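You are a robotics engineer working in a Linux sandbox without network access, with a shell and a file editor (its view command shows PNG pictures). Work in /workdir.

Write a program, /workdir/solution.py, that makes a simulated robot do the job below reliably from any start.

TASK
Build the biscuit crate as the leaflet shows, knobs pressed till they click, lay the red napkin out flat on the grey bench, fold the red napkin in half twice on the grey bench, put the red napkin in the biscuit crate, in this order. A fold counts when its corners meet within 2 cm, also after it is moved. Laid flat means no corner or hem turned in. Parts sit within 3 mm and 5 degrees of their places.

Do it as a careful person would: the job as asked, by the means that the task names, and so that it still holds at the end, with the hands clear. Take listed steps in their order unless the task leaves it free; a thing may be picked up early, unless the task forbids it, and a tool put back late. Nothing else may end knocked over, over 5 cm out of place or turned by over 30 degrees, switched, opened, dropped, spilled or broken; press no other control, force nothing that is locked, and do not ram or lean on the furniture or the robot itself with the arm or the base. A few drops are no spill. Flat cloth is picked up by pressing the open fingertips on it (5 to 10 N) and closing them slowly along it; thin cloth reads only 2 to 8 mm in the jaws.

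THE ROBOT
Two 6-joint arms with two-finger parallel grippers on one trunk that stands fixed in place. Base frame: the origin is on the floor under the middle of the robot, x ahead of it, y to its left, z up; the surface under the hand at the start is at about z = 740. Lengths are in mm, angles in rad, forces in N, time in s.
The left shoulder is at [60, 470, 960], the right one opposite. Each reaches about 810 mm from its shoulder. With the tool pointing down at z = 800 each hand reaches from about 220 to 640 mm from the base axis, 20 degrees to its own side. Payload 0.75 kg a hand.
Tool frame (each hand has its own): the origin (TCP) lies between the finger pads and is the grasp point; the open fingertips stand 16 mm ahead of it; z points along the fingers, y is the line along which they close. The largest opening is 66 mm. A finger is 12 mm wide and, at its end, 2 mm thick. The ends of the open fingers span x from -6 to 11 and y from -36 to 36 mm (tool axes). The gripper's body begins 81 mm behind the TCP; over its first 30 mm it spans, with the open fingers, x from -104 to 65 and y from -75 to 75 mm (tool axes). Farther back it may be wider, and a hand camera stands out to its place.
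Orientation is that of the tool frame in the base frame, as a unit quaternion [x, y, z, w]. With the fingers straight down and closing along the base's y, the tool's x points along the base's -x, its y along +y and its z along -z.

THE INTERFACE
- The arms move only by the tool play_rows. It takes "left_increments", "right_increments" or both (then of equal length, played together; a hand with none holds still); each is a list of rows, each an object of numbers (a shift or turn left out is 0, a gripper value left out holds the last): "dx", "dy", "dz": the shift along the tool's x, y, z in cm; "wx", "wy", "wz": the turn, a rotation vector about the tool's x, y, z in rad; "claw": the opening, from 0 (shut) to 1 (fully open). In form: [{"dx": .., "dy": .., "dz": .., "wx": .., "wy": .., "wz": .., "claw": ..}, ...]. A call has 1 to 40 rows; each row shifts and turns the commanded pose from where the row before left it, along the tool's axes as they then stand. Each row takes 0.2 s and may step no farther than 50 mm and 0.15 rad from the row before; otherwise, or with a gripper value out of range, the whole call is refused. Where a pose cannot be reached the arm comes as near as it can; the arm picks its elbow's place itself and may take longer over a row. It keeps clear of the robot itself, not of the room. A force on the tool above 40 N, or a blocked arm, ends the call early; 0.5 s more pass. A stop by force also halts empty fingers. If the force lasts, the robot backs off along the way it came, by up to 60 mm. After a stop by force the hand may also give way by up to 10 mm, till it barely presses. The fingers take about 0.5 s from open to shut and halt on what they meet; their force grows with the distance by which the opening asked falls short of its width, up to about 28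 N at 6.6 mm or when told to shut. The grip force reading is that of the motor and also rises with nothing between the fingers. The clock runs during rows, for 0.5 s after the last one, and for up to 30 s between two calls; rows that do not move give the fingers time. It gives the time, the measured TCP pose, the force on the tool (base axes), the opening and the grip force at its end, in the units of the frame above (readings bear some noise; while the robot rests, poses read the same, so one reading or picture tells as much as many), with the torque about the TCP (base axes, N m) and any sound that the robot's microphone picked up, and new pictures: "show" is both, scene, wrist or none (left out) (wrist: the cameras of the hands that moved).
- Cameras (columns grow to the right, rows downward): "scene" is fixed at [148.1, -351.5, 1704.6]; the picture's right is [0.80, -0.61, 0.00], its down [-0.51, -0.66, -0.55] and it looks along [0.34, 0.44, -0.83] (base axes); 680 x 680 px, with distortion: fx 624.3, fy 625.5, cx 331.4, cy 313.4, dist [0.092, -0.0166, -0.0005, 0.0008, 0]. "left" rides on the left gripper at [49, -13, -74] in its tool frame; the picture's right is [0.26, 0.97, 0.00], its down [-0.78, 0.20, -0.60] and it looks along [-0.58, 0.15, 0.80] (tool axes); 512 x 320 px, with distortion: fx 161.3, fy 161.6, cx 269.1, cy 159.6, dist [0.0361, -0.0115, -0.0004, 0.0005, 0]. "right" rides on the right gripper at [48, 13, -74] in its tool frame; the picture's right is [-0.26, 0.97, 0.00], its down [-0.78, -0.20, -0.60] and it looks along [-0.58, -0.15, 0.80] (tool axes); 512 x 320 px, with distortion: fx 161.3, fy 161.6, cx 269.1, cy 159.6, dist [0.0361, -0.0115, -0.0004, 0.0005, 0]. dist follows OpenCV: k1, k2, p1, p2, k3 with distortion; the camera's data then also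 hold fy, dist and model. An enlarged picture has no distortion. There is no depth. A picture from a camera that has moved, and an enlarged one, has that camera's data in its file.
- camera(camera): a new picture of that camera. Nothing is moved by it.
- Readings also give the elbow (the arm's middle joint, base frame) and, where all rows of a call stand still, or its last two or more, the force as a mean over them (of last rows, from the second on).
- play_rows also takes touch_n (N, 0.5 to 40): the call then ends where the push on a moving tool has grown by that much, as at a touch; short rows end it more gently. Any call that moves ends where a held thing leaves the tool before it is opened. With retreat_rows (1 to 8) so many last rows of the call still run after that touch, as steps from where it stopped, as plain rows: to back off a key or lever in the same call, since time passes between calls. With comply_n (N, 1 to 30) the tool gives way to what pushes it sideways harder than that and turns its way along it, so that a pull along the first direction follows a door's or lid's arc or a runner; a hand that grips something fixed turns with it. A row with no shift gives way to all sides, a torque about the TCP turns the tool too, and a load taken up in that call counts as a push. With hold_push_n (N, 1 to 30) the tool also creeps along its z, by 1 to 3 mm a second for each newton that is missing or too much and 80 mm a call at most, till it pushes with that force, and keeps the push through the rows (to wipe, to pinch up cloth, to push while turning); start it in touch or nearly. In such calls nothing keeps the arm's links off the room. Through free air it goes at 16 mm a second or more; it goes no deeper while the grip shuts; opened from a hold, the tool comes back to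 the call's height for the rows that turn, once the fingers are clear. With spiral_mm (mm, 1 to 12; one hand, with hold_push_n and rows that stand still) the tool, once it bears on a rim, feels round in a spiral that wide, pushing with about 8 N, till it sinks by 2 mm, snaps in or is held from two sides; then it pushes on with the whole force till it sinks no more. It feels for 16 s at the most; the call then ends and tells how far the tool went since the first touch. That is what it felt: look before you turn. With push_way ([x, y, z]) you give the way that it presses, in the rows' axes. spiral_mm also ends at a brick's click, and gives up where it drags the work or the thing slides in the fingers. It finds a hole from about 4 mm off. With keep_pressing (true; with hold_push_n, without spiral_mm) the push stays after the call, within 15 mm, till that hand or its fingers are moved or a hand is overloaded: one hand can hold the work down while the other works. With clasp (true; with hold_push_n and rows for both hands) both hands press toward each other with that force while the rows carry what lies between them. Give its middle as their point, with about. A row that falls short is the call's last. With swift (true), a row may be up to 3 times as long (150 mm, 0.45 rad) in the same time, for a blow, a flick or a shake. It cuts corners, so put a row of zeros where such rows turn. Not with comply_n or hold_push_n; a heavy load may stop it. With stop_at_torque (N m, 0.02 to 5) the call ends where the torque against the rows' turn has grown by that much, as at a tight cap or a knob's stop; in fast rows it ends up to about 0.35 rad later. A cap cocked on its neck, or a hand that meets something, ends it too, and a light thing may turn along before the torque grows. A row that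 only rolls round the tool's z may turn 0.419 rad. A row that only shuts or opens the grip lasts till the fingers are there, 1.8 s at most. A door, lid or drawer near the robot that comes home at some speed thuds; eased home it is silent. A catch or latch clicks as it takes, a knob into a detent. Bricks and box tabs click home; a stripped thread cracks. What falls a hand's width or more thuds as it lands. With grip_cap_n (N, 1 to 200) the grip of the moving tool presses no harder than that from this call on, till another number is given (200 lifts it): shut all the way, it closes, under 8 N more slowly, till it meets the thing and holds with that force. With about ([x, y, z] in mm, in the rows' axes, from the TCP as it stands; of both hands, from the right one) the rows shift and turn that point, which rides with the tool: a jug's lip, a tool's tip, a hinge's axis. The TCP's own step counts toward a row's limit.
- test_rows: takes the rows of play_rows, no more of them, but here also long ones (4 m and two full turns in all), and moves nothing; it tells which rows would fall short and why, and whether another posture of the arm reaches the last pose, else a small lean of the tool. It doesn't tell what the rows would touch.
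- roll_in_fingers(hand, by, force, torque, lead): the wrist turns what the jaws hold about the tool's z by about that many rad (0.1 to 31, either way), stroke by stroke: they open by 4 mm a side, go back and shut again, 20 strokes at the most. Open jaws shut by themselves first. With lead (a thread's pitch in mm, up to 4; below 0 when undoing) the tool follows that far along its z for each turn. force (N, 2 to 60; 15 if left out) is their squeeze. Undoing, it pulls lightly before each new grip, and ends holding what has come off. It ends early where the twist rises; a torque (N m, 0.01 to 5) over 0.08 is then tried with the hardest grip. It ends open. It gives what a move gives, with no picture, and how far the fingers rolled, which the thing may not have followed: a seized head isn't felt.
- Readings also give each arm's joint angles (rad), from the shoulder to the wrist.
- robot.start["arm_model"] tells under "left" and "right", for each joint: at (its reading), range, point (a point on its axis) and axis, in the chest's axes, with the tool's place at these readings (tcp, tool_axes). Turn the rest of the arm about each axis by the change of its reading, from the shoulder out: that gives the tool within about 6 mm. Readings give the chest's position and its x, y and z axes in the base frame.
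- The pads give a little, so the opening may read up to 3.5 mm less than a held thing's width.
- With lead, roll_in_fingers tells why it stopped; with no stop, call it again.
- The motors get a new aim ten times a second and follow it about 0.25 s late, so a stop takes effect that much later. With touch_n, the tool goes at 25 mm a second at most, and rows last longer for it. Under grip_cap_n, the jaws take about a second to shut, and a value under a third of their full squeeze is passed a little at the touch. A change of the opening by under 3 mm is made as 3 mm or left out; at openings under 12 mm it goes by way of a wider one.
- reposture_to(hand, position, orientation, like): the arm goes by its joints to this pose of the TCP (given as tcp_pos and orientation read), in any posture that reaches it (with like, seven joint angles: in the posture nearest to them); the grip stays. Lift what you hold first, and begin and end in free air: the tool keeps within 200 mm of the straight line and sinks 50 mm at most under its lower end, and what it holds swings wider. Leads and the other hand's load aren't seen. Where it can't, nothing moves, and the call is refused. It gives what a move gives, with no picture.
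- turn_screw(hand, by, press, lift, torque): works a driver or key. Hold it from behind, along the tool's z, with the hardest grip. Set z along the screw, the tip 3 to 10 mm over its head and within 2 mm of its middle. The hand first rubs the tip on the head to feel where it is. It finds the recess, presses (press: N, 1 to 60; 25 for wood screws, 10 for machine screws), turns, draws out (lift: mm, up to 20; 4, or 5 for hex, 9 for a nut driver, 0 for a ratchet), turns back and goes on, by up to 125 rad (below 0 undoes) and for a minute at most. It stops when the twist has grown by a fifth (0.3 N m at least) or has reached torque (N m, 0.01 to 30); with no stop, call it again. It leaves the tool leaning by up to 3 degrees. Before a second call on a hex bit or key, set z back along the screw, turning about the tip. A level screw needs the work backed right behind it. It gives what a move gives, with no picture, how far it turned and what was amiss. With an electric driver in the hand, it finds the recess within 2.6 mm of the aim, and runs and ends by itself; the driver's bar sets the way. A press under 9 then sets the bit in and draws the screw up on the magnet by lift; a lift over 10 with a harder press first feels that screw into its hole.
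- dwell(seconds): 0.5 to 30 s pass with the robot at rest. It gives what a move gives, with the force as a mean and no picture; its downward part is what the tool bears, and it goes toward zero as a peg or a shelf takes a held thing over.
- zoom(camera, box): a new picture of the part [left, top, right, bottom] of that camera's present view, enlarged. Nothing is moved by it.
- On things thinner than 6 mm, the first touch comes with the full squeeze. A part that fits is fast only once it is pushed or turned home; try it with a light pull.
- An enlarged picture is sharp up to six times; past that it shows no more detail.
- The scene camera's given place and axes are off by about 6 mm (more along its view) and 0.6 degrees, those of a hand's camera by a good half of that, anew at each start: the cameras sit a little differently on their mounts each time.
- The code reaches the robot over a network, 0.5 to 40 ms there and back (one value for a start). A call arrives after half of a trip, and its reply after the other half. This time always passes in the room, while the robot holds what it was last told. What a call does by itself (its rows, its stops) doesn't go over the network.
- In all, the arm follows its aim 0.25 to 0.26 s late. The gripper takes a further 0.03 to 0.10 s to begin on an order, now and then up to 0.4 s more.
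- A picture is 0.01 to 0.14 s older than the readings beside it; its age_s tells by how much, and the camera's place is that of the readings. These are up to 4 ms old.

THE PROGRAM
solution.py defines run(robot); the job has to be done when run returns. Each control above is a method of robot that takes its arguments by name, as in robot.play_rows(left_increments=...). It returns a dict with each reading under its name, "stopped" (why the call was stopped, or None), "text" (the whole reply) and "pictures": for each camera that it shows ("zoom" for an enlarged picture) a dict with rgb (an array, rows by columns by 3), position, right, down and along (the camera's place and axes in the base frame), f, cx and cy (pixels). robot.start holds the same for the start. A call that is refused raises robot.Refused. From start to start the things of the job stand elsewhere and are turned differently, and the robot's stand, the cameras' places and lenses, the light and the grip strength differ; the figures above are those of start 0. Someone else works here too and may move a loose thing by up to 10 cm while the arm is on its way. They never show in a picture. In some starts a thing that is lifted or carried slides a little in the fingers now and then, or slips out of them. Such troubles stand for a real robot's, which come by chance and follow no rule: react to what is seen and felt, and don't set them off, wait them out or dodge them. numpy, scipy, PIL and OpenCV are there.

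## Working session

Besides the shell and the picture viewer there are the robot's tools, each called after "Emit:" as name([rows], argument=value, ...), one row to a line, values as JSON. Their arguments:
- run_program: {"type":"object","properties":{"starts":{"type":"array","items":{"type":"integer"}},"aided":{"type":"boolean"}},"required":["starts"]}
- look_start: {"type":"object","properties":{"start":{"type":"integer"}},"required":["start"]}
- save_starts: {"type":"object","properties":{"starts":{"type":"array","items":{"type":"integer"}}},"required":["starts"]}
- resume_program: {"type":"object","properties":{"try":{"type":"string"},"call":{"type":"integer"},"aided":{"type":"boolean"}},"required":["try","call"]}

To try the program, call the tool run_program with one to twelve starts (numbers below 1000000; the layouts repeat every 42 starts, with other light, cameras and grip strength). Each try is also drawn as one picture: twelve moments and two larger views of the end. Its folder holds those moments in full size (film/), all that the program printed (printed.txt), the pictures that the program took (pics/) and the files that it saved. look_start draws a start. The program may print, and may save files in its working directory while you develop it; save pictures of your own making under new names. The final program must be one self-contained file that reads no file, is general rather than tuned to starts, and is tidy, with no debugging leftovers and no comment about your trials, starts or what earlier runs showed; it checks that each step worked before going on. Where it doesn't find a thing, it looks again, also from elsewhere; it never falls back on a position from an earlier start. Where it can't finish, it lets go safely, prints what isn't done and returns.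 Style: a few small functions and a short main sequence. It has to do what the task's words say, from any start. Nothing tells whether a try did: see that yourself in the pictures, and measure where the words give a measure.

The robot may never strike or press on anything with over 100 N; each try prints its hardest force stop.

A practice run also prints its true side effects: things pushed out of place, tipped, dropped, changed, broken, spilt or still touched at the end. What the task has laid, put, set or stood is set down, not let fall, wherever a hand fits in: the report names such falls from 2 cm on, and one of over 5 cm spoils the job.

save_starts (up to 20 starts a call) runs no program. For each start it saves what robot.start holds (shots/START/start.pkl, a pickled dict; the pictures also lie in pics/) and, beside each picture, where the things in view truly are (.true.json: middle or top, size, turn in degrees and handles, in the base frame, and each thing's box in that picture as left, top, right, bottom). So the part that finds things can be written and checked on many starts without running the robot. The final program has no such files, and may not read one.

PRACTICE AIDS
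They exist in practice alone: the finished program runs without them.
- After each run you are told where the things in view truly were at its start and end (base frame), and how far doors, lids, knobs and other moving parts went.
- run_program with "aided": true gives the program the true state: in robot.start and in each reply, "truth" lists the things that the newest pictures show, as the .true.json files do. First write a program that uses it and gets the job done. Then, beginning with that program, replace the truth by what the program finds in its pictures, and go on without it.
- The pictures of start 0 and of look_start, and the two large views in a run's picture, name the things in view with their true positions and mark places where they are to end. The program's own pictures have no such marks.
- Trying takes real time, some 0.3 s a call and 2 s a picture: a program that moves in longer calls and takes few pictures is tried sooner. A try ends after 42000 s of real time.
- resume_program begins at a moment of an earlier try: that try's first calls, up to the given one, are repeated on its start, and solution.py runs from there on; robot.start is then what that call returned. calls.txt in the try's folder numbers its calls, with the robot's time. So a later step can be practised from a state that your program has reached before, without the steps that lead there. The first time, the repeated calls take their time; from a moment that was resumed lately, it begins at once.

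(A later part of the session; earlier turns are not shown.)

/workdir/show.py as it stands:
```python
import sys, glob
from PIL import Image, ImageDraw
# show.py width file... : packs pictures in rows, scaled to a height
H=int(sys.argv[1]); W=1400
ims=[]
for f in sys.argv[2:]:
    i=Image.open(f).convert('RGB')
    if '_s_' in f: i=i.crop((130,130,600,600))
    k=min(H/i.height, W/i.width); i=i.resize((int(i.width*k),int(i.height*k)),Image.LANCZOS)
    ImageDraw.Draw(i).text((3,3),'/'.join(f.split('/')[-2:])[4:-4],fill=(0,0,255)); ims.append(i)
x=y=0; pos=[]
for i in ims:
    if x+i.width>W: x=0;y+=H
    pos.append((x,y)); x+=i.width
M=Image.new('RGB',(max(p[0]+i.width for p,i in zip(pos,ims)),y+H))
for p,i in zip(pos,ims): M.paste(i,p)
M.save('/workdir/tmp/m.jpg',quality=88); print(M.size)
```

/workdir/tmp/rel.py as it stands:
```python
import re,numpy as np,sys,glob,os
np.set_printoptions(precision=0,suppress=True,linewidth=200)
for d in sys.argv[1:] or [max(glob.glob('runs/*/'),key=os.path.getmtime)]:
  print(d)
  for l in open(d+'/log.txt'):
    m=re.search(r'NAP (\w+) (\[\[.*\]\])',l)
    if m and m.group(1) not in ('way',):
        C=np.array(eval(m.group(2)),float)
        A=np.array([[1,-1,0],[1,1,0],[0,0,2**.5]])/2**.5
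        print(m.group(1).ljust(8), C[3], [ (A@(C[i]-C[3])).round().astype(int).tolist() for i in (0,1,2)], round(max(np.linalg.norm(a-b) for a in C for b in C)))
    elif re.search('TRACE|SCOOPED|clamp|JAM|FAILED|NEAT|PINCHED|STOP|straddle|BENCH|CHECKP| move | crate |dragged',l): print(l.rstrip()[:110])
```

```bash
cd /workdir && cat tmp/params.json && wc -l lib/*.py && cat lib/o_fold.py
```

```text
[{"from":"148_start13/twice813.pkl","call":850,"do":"d_f4.py","oracle":70}]
    81 lib/a_geom.py
    38 lib/base0.py
    84 lib/c_eye.py
    65 lib/d_shape.py
   122 lib/dev.py
   178 lib/e_fit.py
    35 lib/f_parts.py
   297 lib/g_arm.py
   106 lib/h_cell.py
    30 lib/i_find.py
   275 lib/j_crate.py
   333 lib/k_knobs.py
   190 lib/l_napkin.py
   304 lib/m_hold.py
   224 lib/n_flat.py
   268 lib/o_fold.py
    87 lib/p_main.py
  2717 total


# ---------------------------------------------------------------- folding the napkin

STRIP_AT = frame(MIDDLE + [5, -8, 0], turn(Z, 90))     # x points from the hems to the crease
TIP_AT = np.array([455, -115, BENCH + 1])          # where the right hand can stand upright on the folded napkin's loose corner


def neat(look, layers):
    """Whether the napkin lies as one rectangle of the size that so many layers make, with the squares of its top layer in their rows."""
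    places = look.squares(0.42)
    if len(places) < 8:
        return False
    corners = look.box()
    excess = np.sort(np.linalg.norm(corners - np.roll(corners, 1, axis=0), axis=1)) - SIDE / np.array([2, 2, layers / 2, layers / 2])
    numbers, steps = grid_of(places)
    bends = places - numbers @ steps
    regular = len(np.unique(numbers[np.linalg.norm(bends - np.median(bends, axis=0), axis=1) < 9], axis=0))
    log('NEAT', layers, excess, 'squares', len(places), 'regular', regular, np.sort(np.linalg.norm(bends - np.median(bends, axis=0), axis=1))[-6:])
    if ORACLE[0] is not None: return ORACLE[0] #D
    return regular >= 64 / layers - 2 and np.all(excess > -12) and np.all(excess < [14, 16, 20, 26])


def laid_corners(cell, layers, look=None):
    """The corners of the napkin, which has to lie neatly folded."""
    cam = 'right' if look else 'scene' #D
    look = look or find_napkin(cell, (450, 0), 290)
    gaps(cell.robot, 'laid%d' % layers, layers, cam)
    if not neat(look, layers):
        raise Failed("the napkin is not neatly folded")
    return look.box()


def pinch_middle(cell, corners):
    """Pinches up a ridge across the middle of the flat napkin, with a hand at each end of it. False if the hands get no hold."""
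    ends, stances = np.array([corners[2:].mean(0), corners[:2].mean(0)]), {}
    across = unit(ends[0] - ends[1])
    for arm, end in zip(cell.arms, ends):
        side = side_of(arm)
        _, stances[arm], arm.inner = footing(cell, arm, end - 20 * side * across, heading(across) - 90, 44, [side], -side * np.arange(0.1, 0.65, 0.1))
        if stances[arm] is None:
            raise Failed("the napkin is out of reach")
        swing_over(arm, posed(stances[arm]), HOVER)
    nip(stances, 44, 2)
    gaps(cell.robot, 'pinched')
    return got_hold(*stances)


def lay_double(cell):
    """Lifts the ridge till both halves hang side by side in front of the bench, and draws them on to it over the edge."""
    starts = {arm: stance_of(arm) for arm in cell.arms}
    span = np.linalg.norm(np.subtract(*starts.values())[:2])
    lean = lambda arm, k: tipped(side_of(arm) * Y, 0.1) + tipped(X, 0.5 * k)
    route = lambda *stops: {arm: [holding(arm, [x, side_of(arm) * span / 2, BENCH + up], 0, lean(arm, k)) for x, up, k in stops] for arm in starts}
    glide({arm: [moved(start, 140 * Z)] for arm, start in starts.items()}, 12, 0)
    glide(route((330, 200, 0), (210, 200, 0)), 16, 4)
    gaps(cell.robot, 'hung')
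    glide(route((210, 110, 0), (255, 70, 0), (330, 40, 0.4), (420, 24, 1), (440, 17, 1)), 11, 2)
    gaps(cell.robot, 'down')
    peek(cell.arms, 'down')
    glide({arm: [moved(stance_of(arm), [8, 0, 3])] for arm in cell.arms}, 3, 2, 24, grip_cap_n=200)
    glide({arm: [eased(arm, moved(stance_of(arm), [22, 0, up])) for up in (18, 90)] for arm in cell.arms}, 10)
    gaps(cell.robot, 'out')


def fold_once(cell):
    if not any(pinch_middle(cell, lay_flat(cell)) for _ in range(4)):
        raise Failed("the napkin is not folded")
    lay_double(cell)


def strip_pose(corners):
    sides = corners - np.roll(corners, 1, axis=0)
    return frame(corners.mean(0), turn(Z, wrap(heading(max(sides, key=np.linalg.norm)) + 45, 180) + 45))


def turn_strip(cell, start):
    """Turns the once folded napkin on the bench till one of its ends is toward the robot and its crease is on the left."""
    poses = [nudged(start, np.repeat([min(2 * k, 1), k], 3) * gap(start, STRIP_AT)) @ np.diag([1, 1 + 0.02 * k, 1, 1]) for k in np.linspace(0, 1, 11)]
    slide({arm: [eased(arm, np.r_[apply(T, spot)[:2], BENCH + 3, tipped(side_of(arm) * Y, 0.28), yaw + heading(T[:, 0])]) for T in poses]
           for arm, spot, yaw in ((cell.left, (30, 120, 0), -45), (cell.right, (0, -110, 0), -90))})


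def turn_over(cell, corners):
    """Takes the near end of the once folded napkin with both hands, and lays it on the far end. False if the hands get no hold."""
    inward, across = heading(corners[1:3].mean(0) - corners.mean(0)), unit(corners[3] - corners[0])
    ends = {cell.left: corners[[3, 2]] - 18 * across, cell.right: corners[:2] + 50 * across}
    if not scoop(cell, {arm: (end[0], inward) for arm, end in ends.items()}, 48, 2, {arm: -side_of(arm) for arm in ends},
                 {arm: -side_of(arm) * np.arange(0.3, 0.65, 0.1) for arm in ends}) or not got_hold(*ends):
        return False
    gaps(cell.robot, 'scooped')
    route = lambda *stops: {arm: [holding(arm, far + along * level(inward) + up * Z, inward, tipped(side_of(arm) * Y, 0.3)) for along, up in stops]
                            for arm, (_, far) in ends.items()}
    glide(route((-280, 45), (-235, 85), (-172, 105), (-116, 75), (-92, 52)), 10, 2)
    gaps(cell.robot, 'apex')
    for arm, end in ends.items():    # the napkin has crept while it was taken up
        edge = look_with(cell, arm, end[1], 60).edge(end[1], inward + 180)
        log('   far edge', end[1], edge)
        end[1] = end[1] - 10 * level(inward) if edge is None else edge
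    glide(route((-60, 35), (-41, 20)), 10, 2)
    gaps(cell.robot, 'down')
    peek(ends, 'down')
    roll_out(cell.arms, inward, 34, 44)
    gaps(cell.robot, 'out')
    return True


def fold_again(cell):
    for _ in range(7):
        corners = laid_corners(cell, 2)
        log('strip', deg(gap(STRIP_AT, strip_pose(corners))))
        if np.any(np.abs(gap(STRIP_AT, strip_pose(corners))[[0, 1, 5]]) > [10, 20, 0.09]):
            turn_strip(cell, strip_pose(corners))
        elif turn_over(cell, corners):
            return
    raise Failed("the napkin is not folded twice")


def loose_corner(corners):
    """The place where the twice folded napkin's four corners meet, and the heading from there into the cloth."""
    tip = max(corners, key=lambda corner: corner @ level(-70))
    return tip, heading(corners.mean(0) - tip)


def draw_near(arm, corners, by):
    """Slides the folded napkin over the bench by its leading corner."""
    lead = max(corners, key=lambda corner: corner @ by)
    spot = lead + 42 * unit(corners.mean(0) - lead) + 3 * Z
    slide({arm: [holding(arm, spot + k * by, heading(lead - arm.shoulder) + 90 * arm.inner) for k in np.linspace(0, 1, 5)]}, 4)


def pat(arm, tip, inward, clear=115):
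    """Presses the folded napkin's loose corner flat, step by step out to its tip."""
    at = lambda back, up=0: holding(arm, tip + back * level(inward) + (2 + up) * Z, inward)
    swing_over(arm, posed(at(30)), BENCH + clear)
    glide({arm: [at(30, 40)]}, 14, 0, 0)
    come_near({arm: at(42)}, 0)
    for back in (28, 15):
        touch({arm: at(back)})
        bear([arm], 15)
        lift_off([arm], 5)
    back_off([arm], clear)
    gaps(arm.robot, 'patted', cam='right')


def press_fold(cell):
    """Draws the folded napkin to where the right hand can stand upright on it, and presses its corners together."""
    corners = laid_corners(cell, 4)
    for _ in range(3):
        if np.linalg.norm(TIP_AT - loose_corner(corners)[0]) > 50:
            draw_near(cell.right, corners, TIP_AT - loose_corner(corners)[0])
            corners = laid_corners(cell, 4)
    pat(cell.right, *loose_corner(corners))


# ---------------------------------------------------------------- putting the napkin in

CRATE_ASIDE = frame([378, -402, BENCH], turn(Z, -3))
CRATE_AHEAD = frame([638, -370, BENCH], turn(Z, -3))
LANE = 368.0                             # how far ahead the folded napkin is slid to the bench's end
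OVERHANG = 36.0                          # how far its corner stands out there


def find_bench_end(cell):
    """Notes where the grey bench gives way to the wooden floor on the right."""
    cell.bench_end, ys = -np.inf, MAP[:, 0, 1]
    for y in (-510, -470, -560):
        look = look_over(cell, cell.right, (LANE, y), 170)
        seen = look.free & (np.abs(MAP[..., 0] - LANE) < 70)
        warmth = np.ma.array(look.warmth, mask=~seen).mean(1).filled(np.nan)
        drop = np.nan_to_num(np.convolve(warmth, np.repeat([-1, 0, 1], [6, 1, 6]) / 6, "same")) * (ys < -460)
        log('BENCH END', ys[drop.argmax()], float(drop.max()))
        if drop.max() > 0.15:
            cell.bench_end = ys[drop.argmax()]
            return
    raise Failed("the bench's end is not to be seen")


def hang_over(cell):
    """Slides the folded napkin, loose corner first, till that stands out over the bench's end. Gives that corner."""
    arm, corners = cell.right, laid_corners(cell, 4)
    for _ in range(7):
        tip, inward = loose_corner(corners)
        log('TRACE hang over', tip, inward)
        if tip[1] < cell.bench_end - OVERHANG + 5 and abs(tip[0] - LANE) < 25 and abs(inward - 90) < 15:
            return tip
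        goal = [LANE, max(tip[1] - 260, cell.bench_end - OVERHANG), tip[2]]
        ways = zip(np.linspace(tip, goal, 7), np.interp(range(7), [0, 3], [inward, 90]))
        slide({arm: [holding(arm, point + (OVERHANG + 16) * level(way) + 3 * Z, way) for point, way in ways]}, 6)
        corners = laid_corners(cell, 4, look_over(cell, arm, goal + 100 * Y))
    raise Failed("the folded napkin does not come to the bench's end")


def take_by_faces(cell, tip):
    """Shuts the right hand on the overhanging corner from above and below, and lifts the napkin by it. False if it gets no hold."""
    arm, inward, brink = cell.right, 80, np.array([tip[0], cell.bench_end, BENCH])
    at = lambda along, up, lean=1.3: np.r_[brink + along * level(inward) + up * Z, tipped(-level(inward), lean), inward - 90]
    swing_over(arm, posed(at(-68, 0)), BENCH + 90)
    glide({arm: [at(-68, -9)]}, 14, 0, OPENING)
    arm.settle()
    glide({arm: [at(-46, -11), at(-30, -20), at(-5, -20)]}, 6, 1)    # the lowest layer droops
    peek([arm], 'round', 60)
    widths = np.arange(60, 11, -8)
    play({arm: [posed(at(-5, 5 - 0.38 * width)) for width in widths]}, widths, grip_cap_n=200)
    set_jaws([arm], 0.5)
    log('TRACE shut', arm.width, arm.squeeze)
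    peek([arm], 'shut')
    gaps(cell.robot, 'shut', cam='right')
    if arm.width < 1.2:
        glide({arm: [at(-68, 0), at(-68, 90)]}, 10, 0, OPENING)
        return False
    glide({arm: [at(2, 25, 1.15), at(30, 85, 0.7), eased(arm, at(110, 190, 0.1))]})
    back_off([arm], 345)
    return True


def put_in(cell):
    """Lays the folded napkin down from one corner of the crate toward the opposite one."""
    arm = cell.right
    inward = lambda: heading(cell.base.T[:, 0]) + 135
    route = lambda *stops: {arm: [holding(arm, cell.base.T[:3, 3] + along * level(inward()) + (FLOOR + up) * Z, inward()) for along, up in stops]}
    move_crate(cell, arm, CRATE_AHEAD, 13)
    find_bench_end(cell)
    checkpoint(cell, 'ahead')
    if not any(take_by_faces(cell, hang_over(cell)) for _ in range(3)):
        raise Failed("the folded napkin is not taken up")
    gaps(cell.robot, 'hang')
    watch_from(cell, 100)
    find_crate(cell)
    glide(route((70, 337), (85, 232)), 14, 3)
    checkpoint(cell, 'over')
    glide(route((85, 202), (50, 150), (5, 98), *P.get('lay', ((-40, 50), (-62, 20)))), 8, 2)
    gaps(cell.robot, 'laid', cam='right')
    peek([arm], 'laid', 70)
    roll_out([arm], inward() + 180, *P.get('roll', (14, 36)), 180)
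    park(cell.left)


def look_in_crate(cell):
    back_off([cell.right], 180)
    return look_over(cell, cell.right, cell.base.T[:3, 3], 140, FLOOR + 3)


def tidy_in_crate(cell):
    """Presses down the corners by which the napkin was held, and checks that it is still neatly folded."""
    arm, look = cell.right, look_in_crate(cell)
    gaps(cell.robot, 'in', 4, 'right')
    if look.area > 0.15 * SIDE ** 2:
        neat(look, 4) #D
        tip = apply(cell.base.T, np.clip(apply(inv(cell.base.T), look.box()[1]), -84, 84)) + FLOOR * Z
        pat(arm, tip, heading(cell.base.T[:, 0]) + 135, 180)
        look = look_in_crate(cell)
        gaps(cell.robot, 'stroked', 4, 'right')
    if not neat(look, 4):
        raise Failed("the napkin does not lie folded in the crate")


def take_out(cell):
    """Sees to it that the napkin is not in the crate."""
    for _ in range(6):
        look = look_in_crate(cell)
        inside = look.points[np.abs(apply(inv(cell.base.T), look.points)[:, :2]).max(1) < 110]
        if len(inside) * DOT ** 2 < 0.03 * SIDE ** 2:
            return
        spot = 0.6 * cell.base.T[:3, 3] + 0.4 * cell.chance.choice(inside)
        if pluck(cell, cell.right, spot, FLOOR + 2) and got_hold(cell.right):
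            trail(cell.right, (320, 150), (500, -150))
            let_go(cell.right)
```

```bash
cd /workdir && cat lib/p_main.py && cat exp/full.py && cat exp/w3.py && cat lib/dev.py && cat strip.py && cat mk.sh; find . -name d_f4.py | xargs cat
```

```text
# ---------------------------------------------------------------- the job

def free_hands(cell):
    """Sets down whatever the hands hold, and takes them clear."""
    room_over = relief(cell.things)
    for arm in cell.arms:
        for elsewhere in (False, True):
            with contextlib.suppress(Failed, cell.robot.Refused):
                if 1 < arm.width < 27 and arm.squeeze > 0.25:
                    if elsewhere:
                        arm.swing(frame([400, 330 * side_of(arm), CARRY + 25], pointing_down()))
                    spare = room_over(apply(arm.goal, hand_points(arm.width))) - 26
                    glide({arm: [at_height(arm, stance_of(arm)[2] - BENCH - max(spare, 0))]}, 10)
                break
        with contextlib.suppress(Failed, cell.robot.Refused):
            any(arm.play([arm.goal] * 3, max(arm.width, 36), grip_cap_n=200) for _ in range(2))
            back_off([arm], 170)
    for arm in cell.arms:
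        with contextlib.suppress(Failed, cell.robot.Refused):
            park(arm)


def persist(cell, step, tries, undo=None):
    """Does a step. After a failure it frees the hands, undoes what is in the way, and begins the step anew."""
    for attempt in range(tries):
        try:
            if attempt and undo:
                undo(cell)
            return step(cell)
        except (Failed, cell.robot.Refused) as reason:
            log('RETRY', step.__name__, reason)
            if attempt == tries - 1 or not cell.has_time():
                raise
            free_hands(cell)


def build_crate(cell):
    parts = survey(cell)
    for arm in cell.arms:
        calibrate(cell, arm, cell.base)
        park(arm)
    persist(cell, put_aside, 3)
    move_crate(cell, cell.left, CRATE_AT, 9)
    if len(cell.right.sightings) < 4:    # the base stood too far from that arm
        watch_from(cell, 100)
        find_crate(cell)
        park(cell.left)
        calibrate(cell, cell.right, cell.base)
    build_walls(cell, parts)
    checkpoint(cell, 'walls')
    persist(cell, fit_knobs, 3)


def make_room(cell):
    """Moves the crate from between the hands to the right."""
    put_aside(cell)
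    if cell.base.T[1, 3] > CRATE_AT[1, 3]:
        keep_in_reach(cell)
    move_crate(cell, cell.right, CRATE_ASIDE, 13)


def stow_napkin(cell):
    fold_once(cell)
    checkpoint(cell, 'once')
    fold_again(cell)
    press_fold(cell)
    checkpoint(cell, 'twice')
    put_in(cell)
    tidy_in_crate(cell)


def run(robot):
    robot = Spy(robot) #D
    cell = Cell(robot)
    try:
        build_crate(cell)
        checkpoint(cell, 'built')
        persist(cell, make_room, 3)
        checkpoint(cell, 'room')
        persist(cell, stow_napkin, 30, take_out)
        log('DONE')
    except (Failed, robot.Refused) as reason:
        print(f"Not done: {reason}.")
        log('FAILED', reason)
    free_hands(cell)


PATIENCE = 1900.0; P['oracle'] = 24; PEEK[0] = False
_build, _peek = build_crate, peek
def build_crate(cell):
    P['way'] = 'AB'[int(sum(cell.robot.start['left_tcp_pos']) * 10) % 2]
    try: _build(cell)
    except (Failed, cell.robot.Refused) as e:
        log('BUILD FAILED', e); print('BUILD FAILED', e); free_hands(cell)
_fold = fold
def fold(cell, layers):
    PEEK[0] = True
    try: _fold(cell, layers)
    finally: PEEK[0] = False
_put = put_in
def put_in(cell):
    PEEK[0] = True; P['way'] = 'A' if P['way'] == 'B' else 'B'; log('WAY', P['way'])
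    try: _put(cell)
    finally: PEEK[0] = False
    log('STOWED'); print('stowed', CLOCK)
    if CLOCK[0] < PATIENCE - 400: raise Failed('once more')


def run(robot):
    robot = Spy(robot); next_params()
    cell = restore(robot, '/workdir/runs/' + P['from'], P.get('call')); L, R = cell.arms
    cell.room_over = relief(cell.things)
    try:
        exec(open("/workdir/exp/" + P["do"]).read(), {**globals(), **locals()})
    except Failed as e:
        log('FAILED', e); print('FAILED', e)


import time, pickle, os
np.set_printoptions(precision=1, suppress=True, linewidth=200)
LOG = open('log.txt', 'w')
CLOCK = [0.0, 0]; SEEN = {}
def log(*a):
    print('%4.0f #%d' % tuple(CLOCK), *['%.2f' % x if isinstance(x, float) else x for x in a], file=LOG); LOG.flush()
class Spy:
    def __init__(s, robot): s.r = robot; s.start = robot.start; s.Refused = robot.Refused
    def __getattr__(s, n):
        f = getattr(s.r, n)
        def g(**k):
            CLOCK[1] += 1
            r = f(**k)
            if 'clock' in r: CLOCK[0] = r['clock']
            if P.get('jaws') and 'left_width' in r: log('      jaws', n, {a: b for a, b in k.items() if 'incr' not in a and n == 'play_rows'}, [np.round([row['claw'] * 66 for row in v if 'claw' in row][-2:], 1).tolist() for a, v in k.items() if 'incr' in a], r['left_width'], r['left_grasp_force'], '|', r['right_width'], r['right_grasp_force'])
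            for name in {t['name'] for t in r.get('truth', [])}:
                for c in [np.array(t['centre']) for t in r['truth'] if t['name'] == name and 'centre' in t and 'napkin' not in name]:
                    old = SEEN.setdefault(name, [])
                    if all(np.linalg.norm(c - o) > 12 for o in old):
                        old.append(c)
                        if c[2] < 800 and CLOCK[1] > 8: log('   TRUTH', name, c)
            if r.get('stopped'): log('   STOP', n, r['stopped'][:150])
            for l in r.get('text', '').split('\n'):
                if 'out of reach' in l: log('   SHORT', l[:200])
            for l in r.get('text', '').split('\n'):
                if 'sound' in l or 'hear' in l: log('   SOUND', l[:150])
            return r
        return g
def rep(a, tag=''):
    g = gap(a.goal, a.pose)
    log(tag, a.side[0], 'p', a.pose[:3, 3], 'err', g[:3], np.degrees(g[3:]), 'F', a.force, 'w', a.width)
def truths(robot, cam='scene'):
    return robot.camera(camera=cam).get('truth', [])
def truth(robot, name, cam='scene'):
    return [t for t in truths(robot, cam) if t['name'] == name]
def true_frame(t,z=740,dyaw=90):
    return frame([*t['centre'][:2],z],turn(Z,t['yaw']+dyaw))
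def deg(g): return np.r_[g[:3], np.degrees(g[3:])]
def draw(name, views, things, others=()):
    ims=[]
    for pic, eye in views:
        im = pic.rgb.copy()
        for t in things:
            pts,px,n,free=visible_edges(t,list(things)+[o for o in others if o not in things],pic,eye.T,False)
            for p,f in zip(px,free):
                x,y=p.astype(int); im[y:y+2,x:x+2]=(0,255,255) if f else (0,0,255)
        k=400/im.shape[0]
        ims.append(cv2.resize(im,None,fx=k,fy=k,interpolation=cv2.INTER_AREA if k<1 else cv2.INTER_CUBIC))
    cv2.imwrite('v%04d_%s.jpg' % (CLOCK[1], name), np.hstack(ims)[..., ::-1])
def checkpoint(cell, name):
    import copy
    r = cell.robot
    for o in (cell, cell.scene, *cell.arms, *[a.camera for a in cell.arms]): o.robot = None
    shapes = {id(globals()[n]): n for n in ('BASE', 'RAIL', 'RED', 'CREAM', 'GREEN', 'KNOB', 'RACK')}
    state = dict(call=CLOCK[1], end=cell.bench_end, scene_eye=cell.scene_eye, things=[(t.T, shapes[id(t.shape)], cell.built.get(t)) for t in cell.things],
                 arms=[{k: v for k, v in a.__dict__.items() if k not in ('camera', 'robot', 'holding')} for a in cell.arms], start=r.start)
    for o in (cell, cell.scene, *cell.arms, *[a.camera for a in cell.arms]): o.robot = r
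    pickle.dump(state, open('%s%d.pkl' % (name, CLOCK[1]), 'wb')); log('CHECKPOINT', name)
def restore(robot, path, call=None):
    state = pickle.load(open(path, 'rb')); now = robot.start
    robot.start = state['start']; CLOCK[1] = call or state['call']
    cell = Cell(robot); cell.scene_eye = state['scene_eye']; cell.bench_end = state.get('end', -np.inf)
    for a, d in zip(cell.arms, state['arms']): a.__dict__.update(d)
    if call:
        now = robot.dwell(seconds=0.5)
        for a in cell.arms:
            a.read(now); a.goal, a.q, a.aim, a.at, a.trim = a.pose, a.joints, a.told(a.joints), a.joints, np.zeros(6)
    for T, n, place in state['things']:
        t = Guess(T, globals()[n]); cell.things.append(t)
        if place is not None: cell.built[t] = place
        if n == 'BASE': cell.base = t
        if n == 'RACK': cell.rack = t
    return cell
def draw_look(look, middle, half, name='look', marks=()):
    h = half * 1.15; n = 330 if half > 120 else 200
    xs = middle[0] + np.linspace(h, -h, n); ys = middle[1] + np.linspace(h, -h, n)
    P = np.stack(np.broadcast_arrays(xs[:, None], ys[None, :], 741.), -1)
    im = cv2.remap(look.picture.rgb, (look.picture.project(P, look.eye) - 0.5).astype(np.float32), None, cv2.INTER_LINEAR)
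    px = lambda p: (int((middle[1] + h - p[1]) * (n - 1) / (2 * h)), int((middle[0] + h - p[0]) * (n - 1) / (2 * h)))
    for T in marks:
        if np.ndim(T) == 1: cv2.circle(im, px(T), 3, (0, 0, 255), 1)
        else:
            for d in (X, Y): cv2.line(im, px(T[:3, 3]), px(apply(T, 30 * d)), (0, 0, 255), 1)
    cv2.imwrite(('v%04d_%s.jpg' if half > 120 or PEEK[0] else 'h%04d_%s.jpg') % (CLOCK[1], name), im[..., ::-1])
    p = look.picture
    if not marks: pickle.dump(dict(rgb=p.rgb, f=p.f, centre=p.centre, eye=look.eye, white=p.white, middle=middle, half=half), open('v%04d_%s.pkl' % (CLOCK[1], name), 'wb'))
def snap(arm, at, tag, half=55):
    pic = arm.camera.shoot(arm.camera.box_round(np.asarray(at) + block([-half, half], [-half, half], [0, 25]), arm.eye(arm.joints), 0))
    cv2.imwrite('p%04d_%s.jpg' % (CLOCK[1], tag), pic.rgb[..., ::-1])
ORACLE = [None]
def gaps(robot, tag, layers=0, cam='scene'):
    t = nap(robot, tag, cam); ORACLE[0] = None
    if t:
        C = np.array(t['own_corners'])
        g = [round(float(np.linalg.norm(C[i] - C[j]))) for i, j in ((0, 1), (0, 2), (0, 3), (1, 2), (1, 3), (2, 3))]
        log('      gaps', tag, g)
        if layers > 1 and P.get('oracle'): ORACLE[0] = (sorted(g)[1] if layers == 2 else max(g)) <= P['oracle']
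def nap(robot, tag='', cam='scene'):
    if 'truth' not in robot.start: return
    r = robot.camera(camera=cam)
    if tag in ('hang2', 'end') or tag[:1] == '!': cv2.imwrite('v%04d_s_%s.jpg' % (CLOCK[1], tag), np.asarray(r['pictures'][cam]['rgb'])[..., ::-1])
    for t in r.get('truth', []):
        if 'napkin' in t['name']:
            log('   NAP', tag, np.array(t['own_corners']).astype(int).tolist(), t['lies_open'], t['top_z']); return t
PEEK = [False]; P = {}
def peek(arms, tag, half=40):
    if PEEK[0]:
        for a in arms: snap(a, stance_of(a)[:3] - 8 * Z, tag + a.side[0], half); rep(a, '    ' + tag)
def next_params():
    import json
    todo = json.load(open('/workdir/tmp/params.json')); json.dump(todo[1:], open('/workdir/tmp/params.json', 'w'))
    P.update(todo[0]); log('PARAMS', todo[0])
def zoomed(cell, at, tag, half=200):
    pic = cell.scene.shoot(cell.scene.box_round(np.asarray(at) + block([-half, half], [-half, half], [0]), cell.scene_eye, 0))
    cv2.imwrite('p%04d_%s.jpg' % (CLOCK[1], tag), pic.rgb[..., ::-1])
def trace(cell, tag):
    F = cell.base.T @ frame(FLOOR * Z, turn(Z, 45)); arm = cell.right
    t = nap(cell.robot, tag, 'left')
    if t: log('TRACE', apply(inv(F), (arm.pose @ TIPS)[:3, 3]).round(), apply(inv(F), np.array(t['own_corners']))[[3, 0, 1, 2]].round().astype(int).tolist())
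    if PEEK[0]: snap(cell.left, apply(F, [60, 0, 60]), tag, 130)
"""Builds the final file from lib/, leaving out the development lines."""
import ast, glob, re, sys
src = ''.join(open(f).read() for f in sorted(glob.glob('/workdir/lib/[a-z]_*.py')))
DEV = {'log', 'draw', 'draw_look', 'rep', 'nap', 'gaps', 'peek', 'snap', 'checkpoint', 'zoomed'}
drop = set()
for node in ast.walk(ast.parse(src)):
    if isinstance(node, ast.Expr) and isinstance(node.value, ast.Call) and getattr(node.value.func, 'id', '') in DEV:
        drop |= set(range(node.lineno, node.end_lineno + 1))
out = ''.join(l for i, l in enumerate(src.splitlines(True), 1) if i not in drop and not l.rstrip().endswith('#D'))
ast.parse(out)
open(sys.argv[1], 'w').write(out)
print(len(out.splitlines()), 'lines; left over:', re.findall(r'\b(?:%s|P|CLOCK|ORACLE|Spy|deg)[(\[.]' % '|'.join(DEV), out))
#!/bin/bash
# usage: mk.sh exp-file
cd /workdir; cat lib/[a-z]_*.py lib/dev.py "$@" > solution.py; python3 -c "import ast;ast.parse(open('solution.py').read())"
PEEK[0] = True
put_in(cell); checkpoint(cell, 'in'); tidy_in_crate(cell); log('STOWED')
```

```bash
cd /workdir && ./mk.sh exp/w3.py && cat tmp/params.json
```

```text
[{"from":"148_start13/twice813.pkl","call":850,"do":"d_f4.py","oracle":70}]
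```

Emit:
resume_program(try="148_start13", call=850, aided=true)

```text
start 13: the program ran to its end; ended at 1282 s after 92 calls; force stops 0; side effects: none; picture: runs/157_start13/film.png
truly, at the start (base frame, mm): crate base middle [464.0, 87.0, 779.0], turned -101.0 degrees; green fir side middle [499.0, 437.0, 773.0], turned 0.0 degrees; red star side middle [499.0, 402.0, 773.0], turned 0.0 degrees; cream arched side middle [499.0, 367.0, 784.0], turned 0.0 degrees; green fir side middle [500.0, 332.0, 773.0], turned 0.0 degrees; handle rail middle [499.0, 518.0, 781.0], turned 0.0 degrees; handle rail middle [499.0, 475.0, 781.0], turned 0.0 degrees; red corner knob middle [296.0, 506.0, 751.0], turned -63.0 degrees; red corner knob middle [282.0, 429.0, 751.0], turned -5.0 degrees; red corner knob middle [377.0, 285.0, 751.0], turned -68.0 degrees; red corner knob middle [286.0, 331.0, 751.0], turned 159.0 degrees; red napkin middle [483.0, -229.0, 757.0], its own corners [[441.0, -255.0, 740.0], [388.0, -229.0, 757.0], [434.0, -199.0, 771.0], [572.0, -304.0, 741.0]], 25% lying open; grey bench top [645.0, 30.0, 740.0], turned 90.0 degrees; biscuit crate top [464.0, 87.0, 749.0], turned -101.0 degrees; crate parts board middle [474.0, 422.0, 750.0], turned -90.0 degrees
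truly, at the end (base frame, mm): crate base middle [623.0, -379.0, 779.0], turned -97.0 degrees; green fir side middle [608.0, -493.0, 775.0], turned 173.0 degrees; red star side middle [509.0, -365.0, 775.0], turned -97.0 degrees; cream arched side middle [737.0, -393.0, 786.0], turned 83.0 degrees; green fir side middle [638.0, -265.0, 775.0], turned -7.0 degrees; handle rail middle [608.0, -493.0, 822.0], turned 173.0 degrees; handle rail middle [638.0, -265.0, 822.0], turned -7.0 degrees; red corner knob middle [494.0, -478.0, 823.0], turned 42.0 degrees; red corner knob middle [752.0, -279.0, 823.0], turned 58.0 degrees; red corner knob middle [723.0, -507.0, 823.0], turned -54.0 degrees; red corner knob middle [524.0, -250.0, 823.0], turned 116.0 degrees; red napkin middle [624.0, -394.0, 753.0], its own corners [[694.0, -470.0, 757.0], [698.0, -480.0, 751.0], [700.0, -473.0, 752.0], [698.0, -467.0, 754.0]], 27% lying open; grey bench top [645.0, 30.0, 740.0], turned 90.0 degrees; biscuit crate top [623.0, -379.0, 749.0], turned -97.0 degrees; crate parts board middle [474.0, 422.0, 750.0], turned -90.0 degrees
```

```bash
cd /workdir; python3 tmp/rel.py | tail -50
```

```text
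runs/157_start13/
1135 #851    TRUTH crate base [ 370. -406.  779.]
1135 #851    TRUTH crate parts board [474. 422. 750.]
1138 #854 crate 0 0.60 [ 0.3 -0.5  0.1]
1138 #854 move [263.8  25.8  -0.6]
1141 #857 crate 0 0.57 [-0.7  0.4 -0. ]
1151 #860    TRUTH crate base [ 624. -377.  779.]
1152 #862 crate 0 0.59 [-2.3  1.3 -3.9]
1152 #862   dragged [ 9.2 -4.8  3.9] [-22.8  -6.7   4.4]
1156 #866 crate 0 0.66 [-0.  -1.1 -0. ]
1156 #866 move [ 9.2 -3.7  3.9]
1160 #869 BENCH END -574.00 0.30
1160 #869 CHECKPOINT ahead
laid4    [ 474. -153.  743.] [[-4, -4, 7], [0, -1, -2], [0, -3, -1]] 10
1163 #873 NEAT 4 [ 5.2  8.1  8.2 13.2] squares 18 regular 17 [ 2.1  2.4  4.1  4.5  6.6 18.5]
1163 #873 TRACE hang over [ 478.8 -147.7  741. ] 115.48
laid4    [ 362. -412.  743.] [[-6, -1, 7], [-1, -1, -2], [-1, -3, -1]] 10
1187 #886 NEAT 4 [ 7.1  9.1  9.5 12.5] squares 18 regular 17 [ 2.6  2.8  3.1  4.1  5.4 18.2]
1187 #886 TRACE hang over [ 369.3 -406.8  741. ] 88.43
laid4    [ 363. -612.  741.] [[-5, -2, 9], [-7, 3, -17], [-1, -3, -1]] 27
1208 #898 NEAT 4 [ 7.9 10.4 11.7 12.2] squares 17 regular 17 [2.5 2.7 2.9 3.1 4.3 6.3]
1208 #898 TRACE hang over [ 371.5 -610.7  741. ] 90.61
1224 #906 TRACE shut 3.60 9.20
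shut     [ 364. -616.  751.] [[-4, -1, 2], [-7, 4, -3], [-2, -2, -1]] 9
hang     [ 384. -475. 1112.] [[-4, -1, -2], [0, -3, -6], [-1, -1, 1]] 7
1233 #913 crate 0 0.75 [ 0.8 -0.5 -0. ]
1240 #914 CHECKPOINT over
laid     [ 654. -423.  796.] [[-1, -3, -3], [4, -1, -6], [1, -2, 0]] 7
1254 #920 CHECKPOINT in
in       [ 691. -465.  755.] [[-5, -5, 2], [8, -10, -4], [6, -3, -2]] 16
1257 #925 NEAT 4 [15.  25.9 35.4 42.2] squares 21 regular 20 [ 5.2  5.7  6.5  6.7  7.7 22.3]
patted   [ 698. -467.  754.] [[-1, -5, 3], [9, -9, -3], [6, -3, -2]] 13
stroked  [ 698. -467.  754.] [[-1, -5, 3], [9, -9, -3], [6, -3, -2]] 13
1282 #942 NEAT 4 [17.8 20.7 40.2 50. ] squares 21 regular 21 [5.4 5.7 6.2 6.3 7.1 8. ]
```

```bash
cd /workdir && d=$(ls -td runs/*/|head -1); ls $d; python3 show.py 320 $d/p*.jpg $d/v092*.jpg $d/v094*.jpg; cat lib/l_napkin.py
```

```text
ahead869.pkl
calls.txt
film
film.png
in920.pkl
log.txt
over914.pkl
p0904_roundr.jpg
p0907_shutr.jpg
p0917_laidr.jpg
pics
printed.txt
solution.py
v0869_look.jpg
v0869_look.pkl
v0872_look.jpg
v0872_look.pkl
v0885_look.jpg
v0885_look.pkl
v0897_look.jpg
v0897_look.pkl
v0924_look.jpg
v0924_look.pkl
v0941_look.jpg
v0941_look.pkl
(1152, 640)


# ---------------------------------------------------------------- seeing the napkin

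SIDE, CHECK, STRIPE = 327.0, 38.5, 12.0  # the napkin's side, and the pitch and width of its pale stripes
DOT = 1.5                                # mm to a pixel of the map
MAP = np.stack(np.meshgrid(np.arange(190, 730, DOT), np.arange(-700, 380, DOT), [BENCH + 1]), -1)[:, :, 0]


def weave(u, v):
    """The dye at a point, measured from the napkin's white corner: 0 is white or off the napkin, 1 is red."""
    inside = (np.minimum(u, v) > 0) & (np.maximum(u, v) < SIDE)
    return np.float32(inside * (0.5 * (u % CHECK > STRIPE) + 0.5 * (v % CHECK > STRIPE)))


def disc(radius):
    return cv2.getStructuringElement(cv2.MORPH_ELLIPSE, (2 * int(radius / DOT) + 1,) * 2)


def sample(chart, points):
    """The values of a map at a sheet of points."""
    return cv2.remap(np.float32(chart), np.float32((points[..., :2] - MAP[0, 0, :2]) / DOT), None, cv2.INTER_LINEAR)


def patch(T, half):
    """A square sheet of points round the origin of T, one for each pixel."""
    span = np.arange(-int(half / DOT), int(half / DOT) + 1) * DOT
    return apply(T, np.stack(np.meshgrid(span, span, [0]), -1)[:, :, 0])


def unlike(dye, free, pattern, weights):
    """For each place of a pattern on a map, how much they differ where the view is free, and how much of the view is free."""
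    over = lambda chart, kernel: cv2.filter2D(np.float32(chart), -1, np.float32(kernel), borderType=cv2.BORDER_CONSTANT)
    seen = np.maximum(over(free, weights), 1e-3)
    squares = over(free * dye ** 2, weights) - 2 * over(free * dye, weights * pattern) + over(free, weights * pattern ** 2)
    return np.sqrt(np.maximum(squares, 0) / seen), seen / weights.sum()


class Look:
    """The bench as it would look from straight above: its dye, where the view is free, and where the napkin is."""

    def __init__(self, things, picture, eye, floor=0.0, forearm=(), region=True):
        at = np.float32(picture.project(MAP + floor * Z, eye) - 0.5)
        flat = lambda image: cv2.remap(np.float32(image), at, None, cv2.INTER_LINEAR)
        hidden = (paint(things, lambda p: picture.project(p, eye), eye, tuple(picture.size)) >= 0) | (picture.likeness("robot") > 0.5)
        for point in forearm:
            radius = 26 * picture.f / max(apply(inv(eye), point)[2], 50)
            hidden |= cv2.circle(np.zeros(hidden.shape, np.uint8), picture.project(point, eye).astype(int).tolist(), int(radius), 1, -1) > 0
        self.free = region & (flat(~ndimage.binary_dilation(ndimage.binary_opening(hidden, iterations=2), iterations=3)) > 0.99)
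        self.warmth = flat(picture.warmth)
        self.dye = flat(picture.likeness("pink") + picture.likeness("red")) * self.free / 2
        cloth = (self.dye > 0.25) & (cv2.dilate(np.uint8(self.dye > 0.75), disc(14)) > 0)
        labels = ndimage.label(cv2.morphologyEx(np.uint8(cloth), cv2.MORPH_CLOSE, disc(9)))[0]
        self.mask = ndimage.binary_fill_holes(labels == 1 + np.argmax(np.bincount(labels.ravel(), minlength=2)[1:]))
        self.points = MAP[self.mask]
        self.area = len(self.points) * DOT ** 2
        self.whole = self.area > 0.1 * SIDE ** 2 and np.sum(cv2.dilate(np.uint8(self.mask), disc(6)) & ~self.free) < 0.004 * len(self.points)
        self.picture, self.eye = picture, eye #D

    def outline(self):
        pixels = max(cv2.findContours(np.uint8(self.mask), cv2.RETR_EXTERNAL, cv2.CHAIN_APPROX_NONE)[0], key=len)[:, 0]
        return ndimage.gaussian_filter1d(MAP[pixels[:, 1], pixels[:, 0]], 2, axis=0, mode="wrap")

    def rim(self):
        """Places all round the outline, each with the heading into the cloth and how well the stripes run with the outline there."""
        outline, places = self.outline(), []
        for point, way in list(zip(outline, np.roll(outline, -14, axis=0) - np.roll(outline, 14, axis=0)))[::8]:
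            inward = max(heading(way) + 90, heading(way) - 90, key=lambda h: sample(self.mask, patch(frame(point + 9 * level(h)), 6)).sum())
            dye = sample(self.dye, patch(frame(point + 27 * level(inward), turn(Z, inward)), 26))
            places.append((point, inward, (dye.mean(0).var() + dye.mean(1).var()) / (dye.var() + 1e-3)))
        return places

    def corners(self):
        """The napkin's own corners that lie open on the bench, the clearest first: how unlike the pattern each is,
        and its pose (x and y along its hems)."""
        window = tuple(slice(s.start, s.stop, 2) for s in ndimage.find_objects(cv2.dilate(np.uint8(self.mask), disc(45)))[0])
        trials = []
        for number, angle in itertools.product(range(4), range(0, 360, 4)):
            local = patch(frame(R=turn(Z, -angle)), 58)
            depth = local[..., :2].min(-1)
            weights = (depth > -13) * ramp(np.linalg.norm(local, axis=-1), 58, 30)
            uv = (local - [SIDE / 2, SIDE / 2, 0]) @ turn(Z, 90 * number).T + SIDE / 2
            pattern = cv2.GaussianBlur(weave(uv[..., 0], uv[..., 1]), (0, 0), 1.2)
            differs, seen = unlike(self.dye[window], self.free[window], pattern[::2, ::2], weights[::2, ::2])
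            trials.append(np.where(seen > 0.85, differs, 1))
        least, which = np.min(trials, axis=0), np.argmin(trials, axis=0)
        best = (least < 0.2) & (least == ndimage.minimum_filter(least, int(30 / DOT)))
        found = [(float(d), frame(p, turn(Z, 4 * (k % 90)))) for d, p, k in zip(least[best], MAP[window][best], which[best])]
        return sorted(found, key=lambda corner: corner[0])

    def squares(self, least=0.55):
        """The middles of the red squares, of which at least so much is to be seen."""
        _, _, stats, middles = cv2.connectedComponentsWithStats(np.uint8(self.mask & (self.dye > 0.75)), connectivity=4)
        share = stats[:, 4] * (DOT / (CHECK - STRIPE)) ** 2
        return MAP[0, 0, :2] + DOT * middles[(share > least) & (share < 1.45)]

    def edge(self, point, inward):
        """Where the napkin begins along a line through a point; None if it does not begin near there."""
        steps = np.arange(-36, 37.0)
        line_up = apply(frame(point, turn(Z, inward)), np.stack(np.meshgrid(steps, np.arange(-13, 14), [0]), -1)[:, :, 0])
        cloth = (2 * (sample(self.dye, line_up).mean(0) > 0.2) - 1) * (sample(self.free, line_up).mean(0) > 0.5)
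        at = np.argmin(np.cumsum(cloth))
        if 8 <= at < len(steps) - 9 and cloth[at - 8:at].mean() < -0.5 < 0.5 < cloth[at + 1:at + 9].mean():
            return point + (steps[at] + 0.5) * level(inward)

    def box(self):
        """The four corners of the napkin as it lies: near right, far right, far left, near left."""
        points = np.c_[cv2.boxPoints(cv2.minAreaRect(np.float32(self.points[:, :2]))), [BENCH + 1] * 4]
        return self.trued(points[[np.argmax(points @ level(wrap(heading(points[1] - points[0]), 90) + a)) for a in (-135, -45, 45, 135)]])

    def trued(self, points):
        """Four rough corners, each moved on to the edges next to it where these are to be seen."""
        corners = points.copy()
        for i, side in itertools.product(range(4), (-1, 1)):
            along, across = (unit(points[(i + k) % 4] - points[i]) for k in (side, -side))
            found = self.edge(points[i] + 30 * along + 8 * across, heading(across))
            corners[i] += 0 if found is None else (found - points[i]) @ across * across
        return corners


def grid_of(places):
    """Numbers the middles of red squares by row and column, from 0. Also gives the grid's two steps."""
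    steps = (places[:, None] - places).reshape(-1, 2) @ [1, 1j]
    axes = turn(Z, np.degrees(np.angle((steps[np.abs(np.abs(steps) - CHECK) < 5] ** 4).sum())) / 4)[:2, :2]
    checks = places @ axes / CHECK
    numbers = np.round(checks - np.angle(np.exp(2j * np.pi * checks).sum(0)) / (2 * np.pi))
    return numbers - numbers.min(0), CHECK * axes.T


def lies_flat(look):
    """Whether all the napkin's squares are to be seen, in rows of their full length, with no corner or hem missing round them."""
    places = look.squares()
    log('   squares', len(places), 'area', look.area / SIDE ** 2)
    if len(places) != 64:
        return False
    numbers, steps = grid_of(places)
    if np.any(numbers.max(0) != 7) or len(np.unique(numbers, axis=0)) < 64:
        return False
    rows, bends = places[np.lexsort(numbers.T)].reshape(8, 8, 2), places - numbers @ steps
    shortest = np.linalg.norm([rows[0] - rows[-1], rows[:, 0] - rows[:, -1]], axis=-1).min()

    def spread(checks):
        weights = np.exp(-2.5 * np.linalg.norm(checks[..., None, :] - numbers, axis=-1))
        return checks @ steps + weights @ bends / weights.sum(-1, keepdims=True)

    uv = np.stack(np.meshgrid(*[np.arange(-9, SIDE + 9, DOT)] * 2, indexing="ij"), -1)
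    pattern, checks = weave(uv[..., 0], uv[..., 1]), (uv - (CHECK + STRIPE) / 2) / CHECK
    sheets = [sample(look.dye, spread(np.where(flips, 7 - checks, checks))) for flips in itertools.product((0, 1), repeat=2)]
    dye = min(sheets, key=lambda sheet: np.abs(sheet - pattern).mean())
    missing = cv2.distanceTransform(np.uint8((dye < 0.15) & (cv2.blur(pattern, (3, 3)) > 0.2)), cv2.DIST_L2, 5).max() * DOT
    log('   flat: ripple', float(np.ptp(bends, axis=0).max()), 'missing', float(missing), 'short', float(7 * CHECK - shortest))
    return missing < 4.4 and shortest > 7 * CHECK - 7


def look_with(cell, arm, middle, half, floor=0.0):
    """A look at a square of the bench with a hand's camera, or with the scene camera."""
    picture, eye = cell.views([np.r_[middle[:2], BENCH] + block([-half, half], [-half, half], [0])], [arm] if arm else [], not arm)[0]
    things = [thing for thing in cell.things if thing is not cell.base or not floor]
    region = np.abs(apply(inv(cell.base.T), MAP)[..., :2]).max(2) < 108 if floor else MAP[..., 1] > cell.bench_end
    look = Look(things, picture, eye.T, floor, () if arm else cell.right.bones(cell.right.joints)[1], region)
    draw_look(look, middle, half)
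    return look


def look_over(cell, arm, spot, half=190, floor=0.0):
    """A look from above with a free hand."""
    target = np.r_[spot[:2], BENCH]
    distance, steepest = (400, 88) if floor else (140 + half, 75)
    poses = [aimed(arm, target, distance, heading(arm.shoulder - target), elevation) for elevation in (steepest, 65, 55, 45)]
    arm.swing(next((T for T in poses if arm.posture(T) is not None), poses[-1]))
    arm.grip(OPENING, 1)
    return look_with(cell, arm, target, half, floor)


def find_napkin(cell, near=(455, 0), half=360):
    """Looks for the napkin with the scene camera, and with the hands' cameras where that does not show all of it."""
    cell.room_over = relief(cell.things)
    clear_view(cell, near)
    looks = [look_with(cell, None, near, half)]
    for spot in ((480, -250), (620, -400), (470, 80)):
        park(*cell.arms)
        if looks[-1].whole:
            return looks[-1]
        spot = looks[-1].points.mean(0) if looks[-1].area > 0.04 * SIDE ** 2 else spot
        looks.append(look_over(cell, cell.left if spot[1] > -120 else cell.right, spot, 260))
    park(*cell.arms)
    look = max(looks, key=lambda look: look.area)
    if look.area < 0.1 * SIDE ** 2:
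        raise Failed("the napkin is not to be seen")
    return look
```

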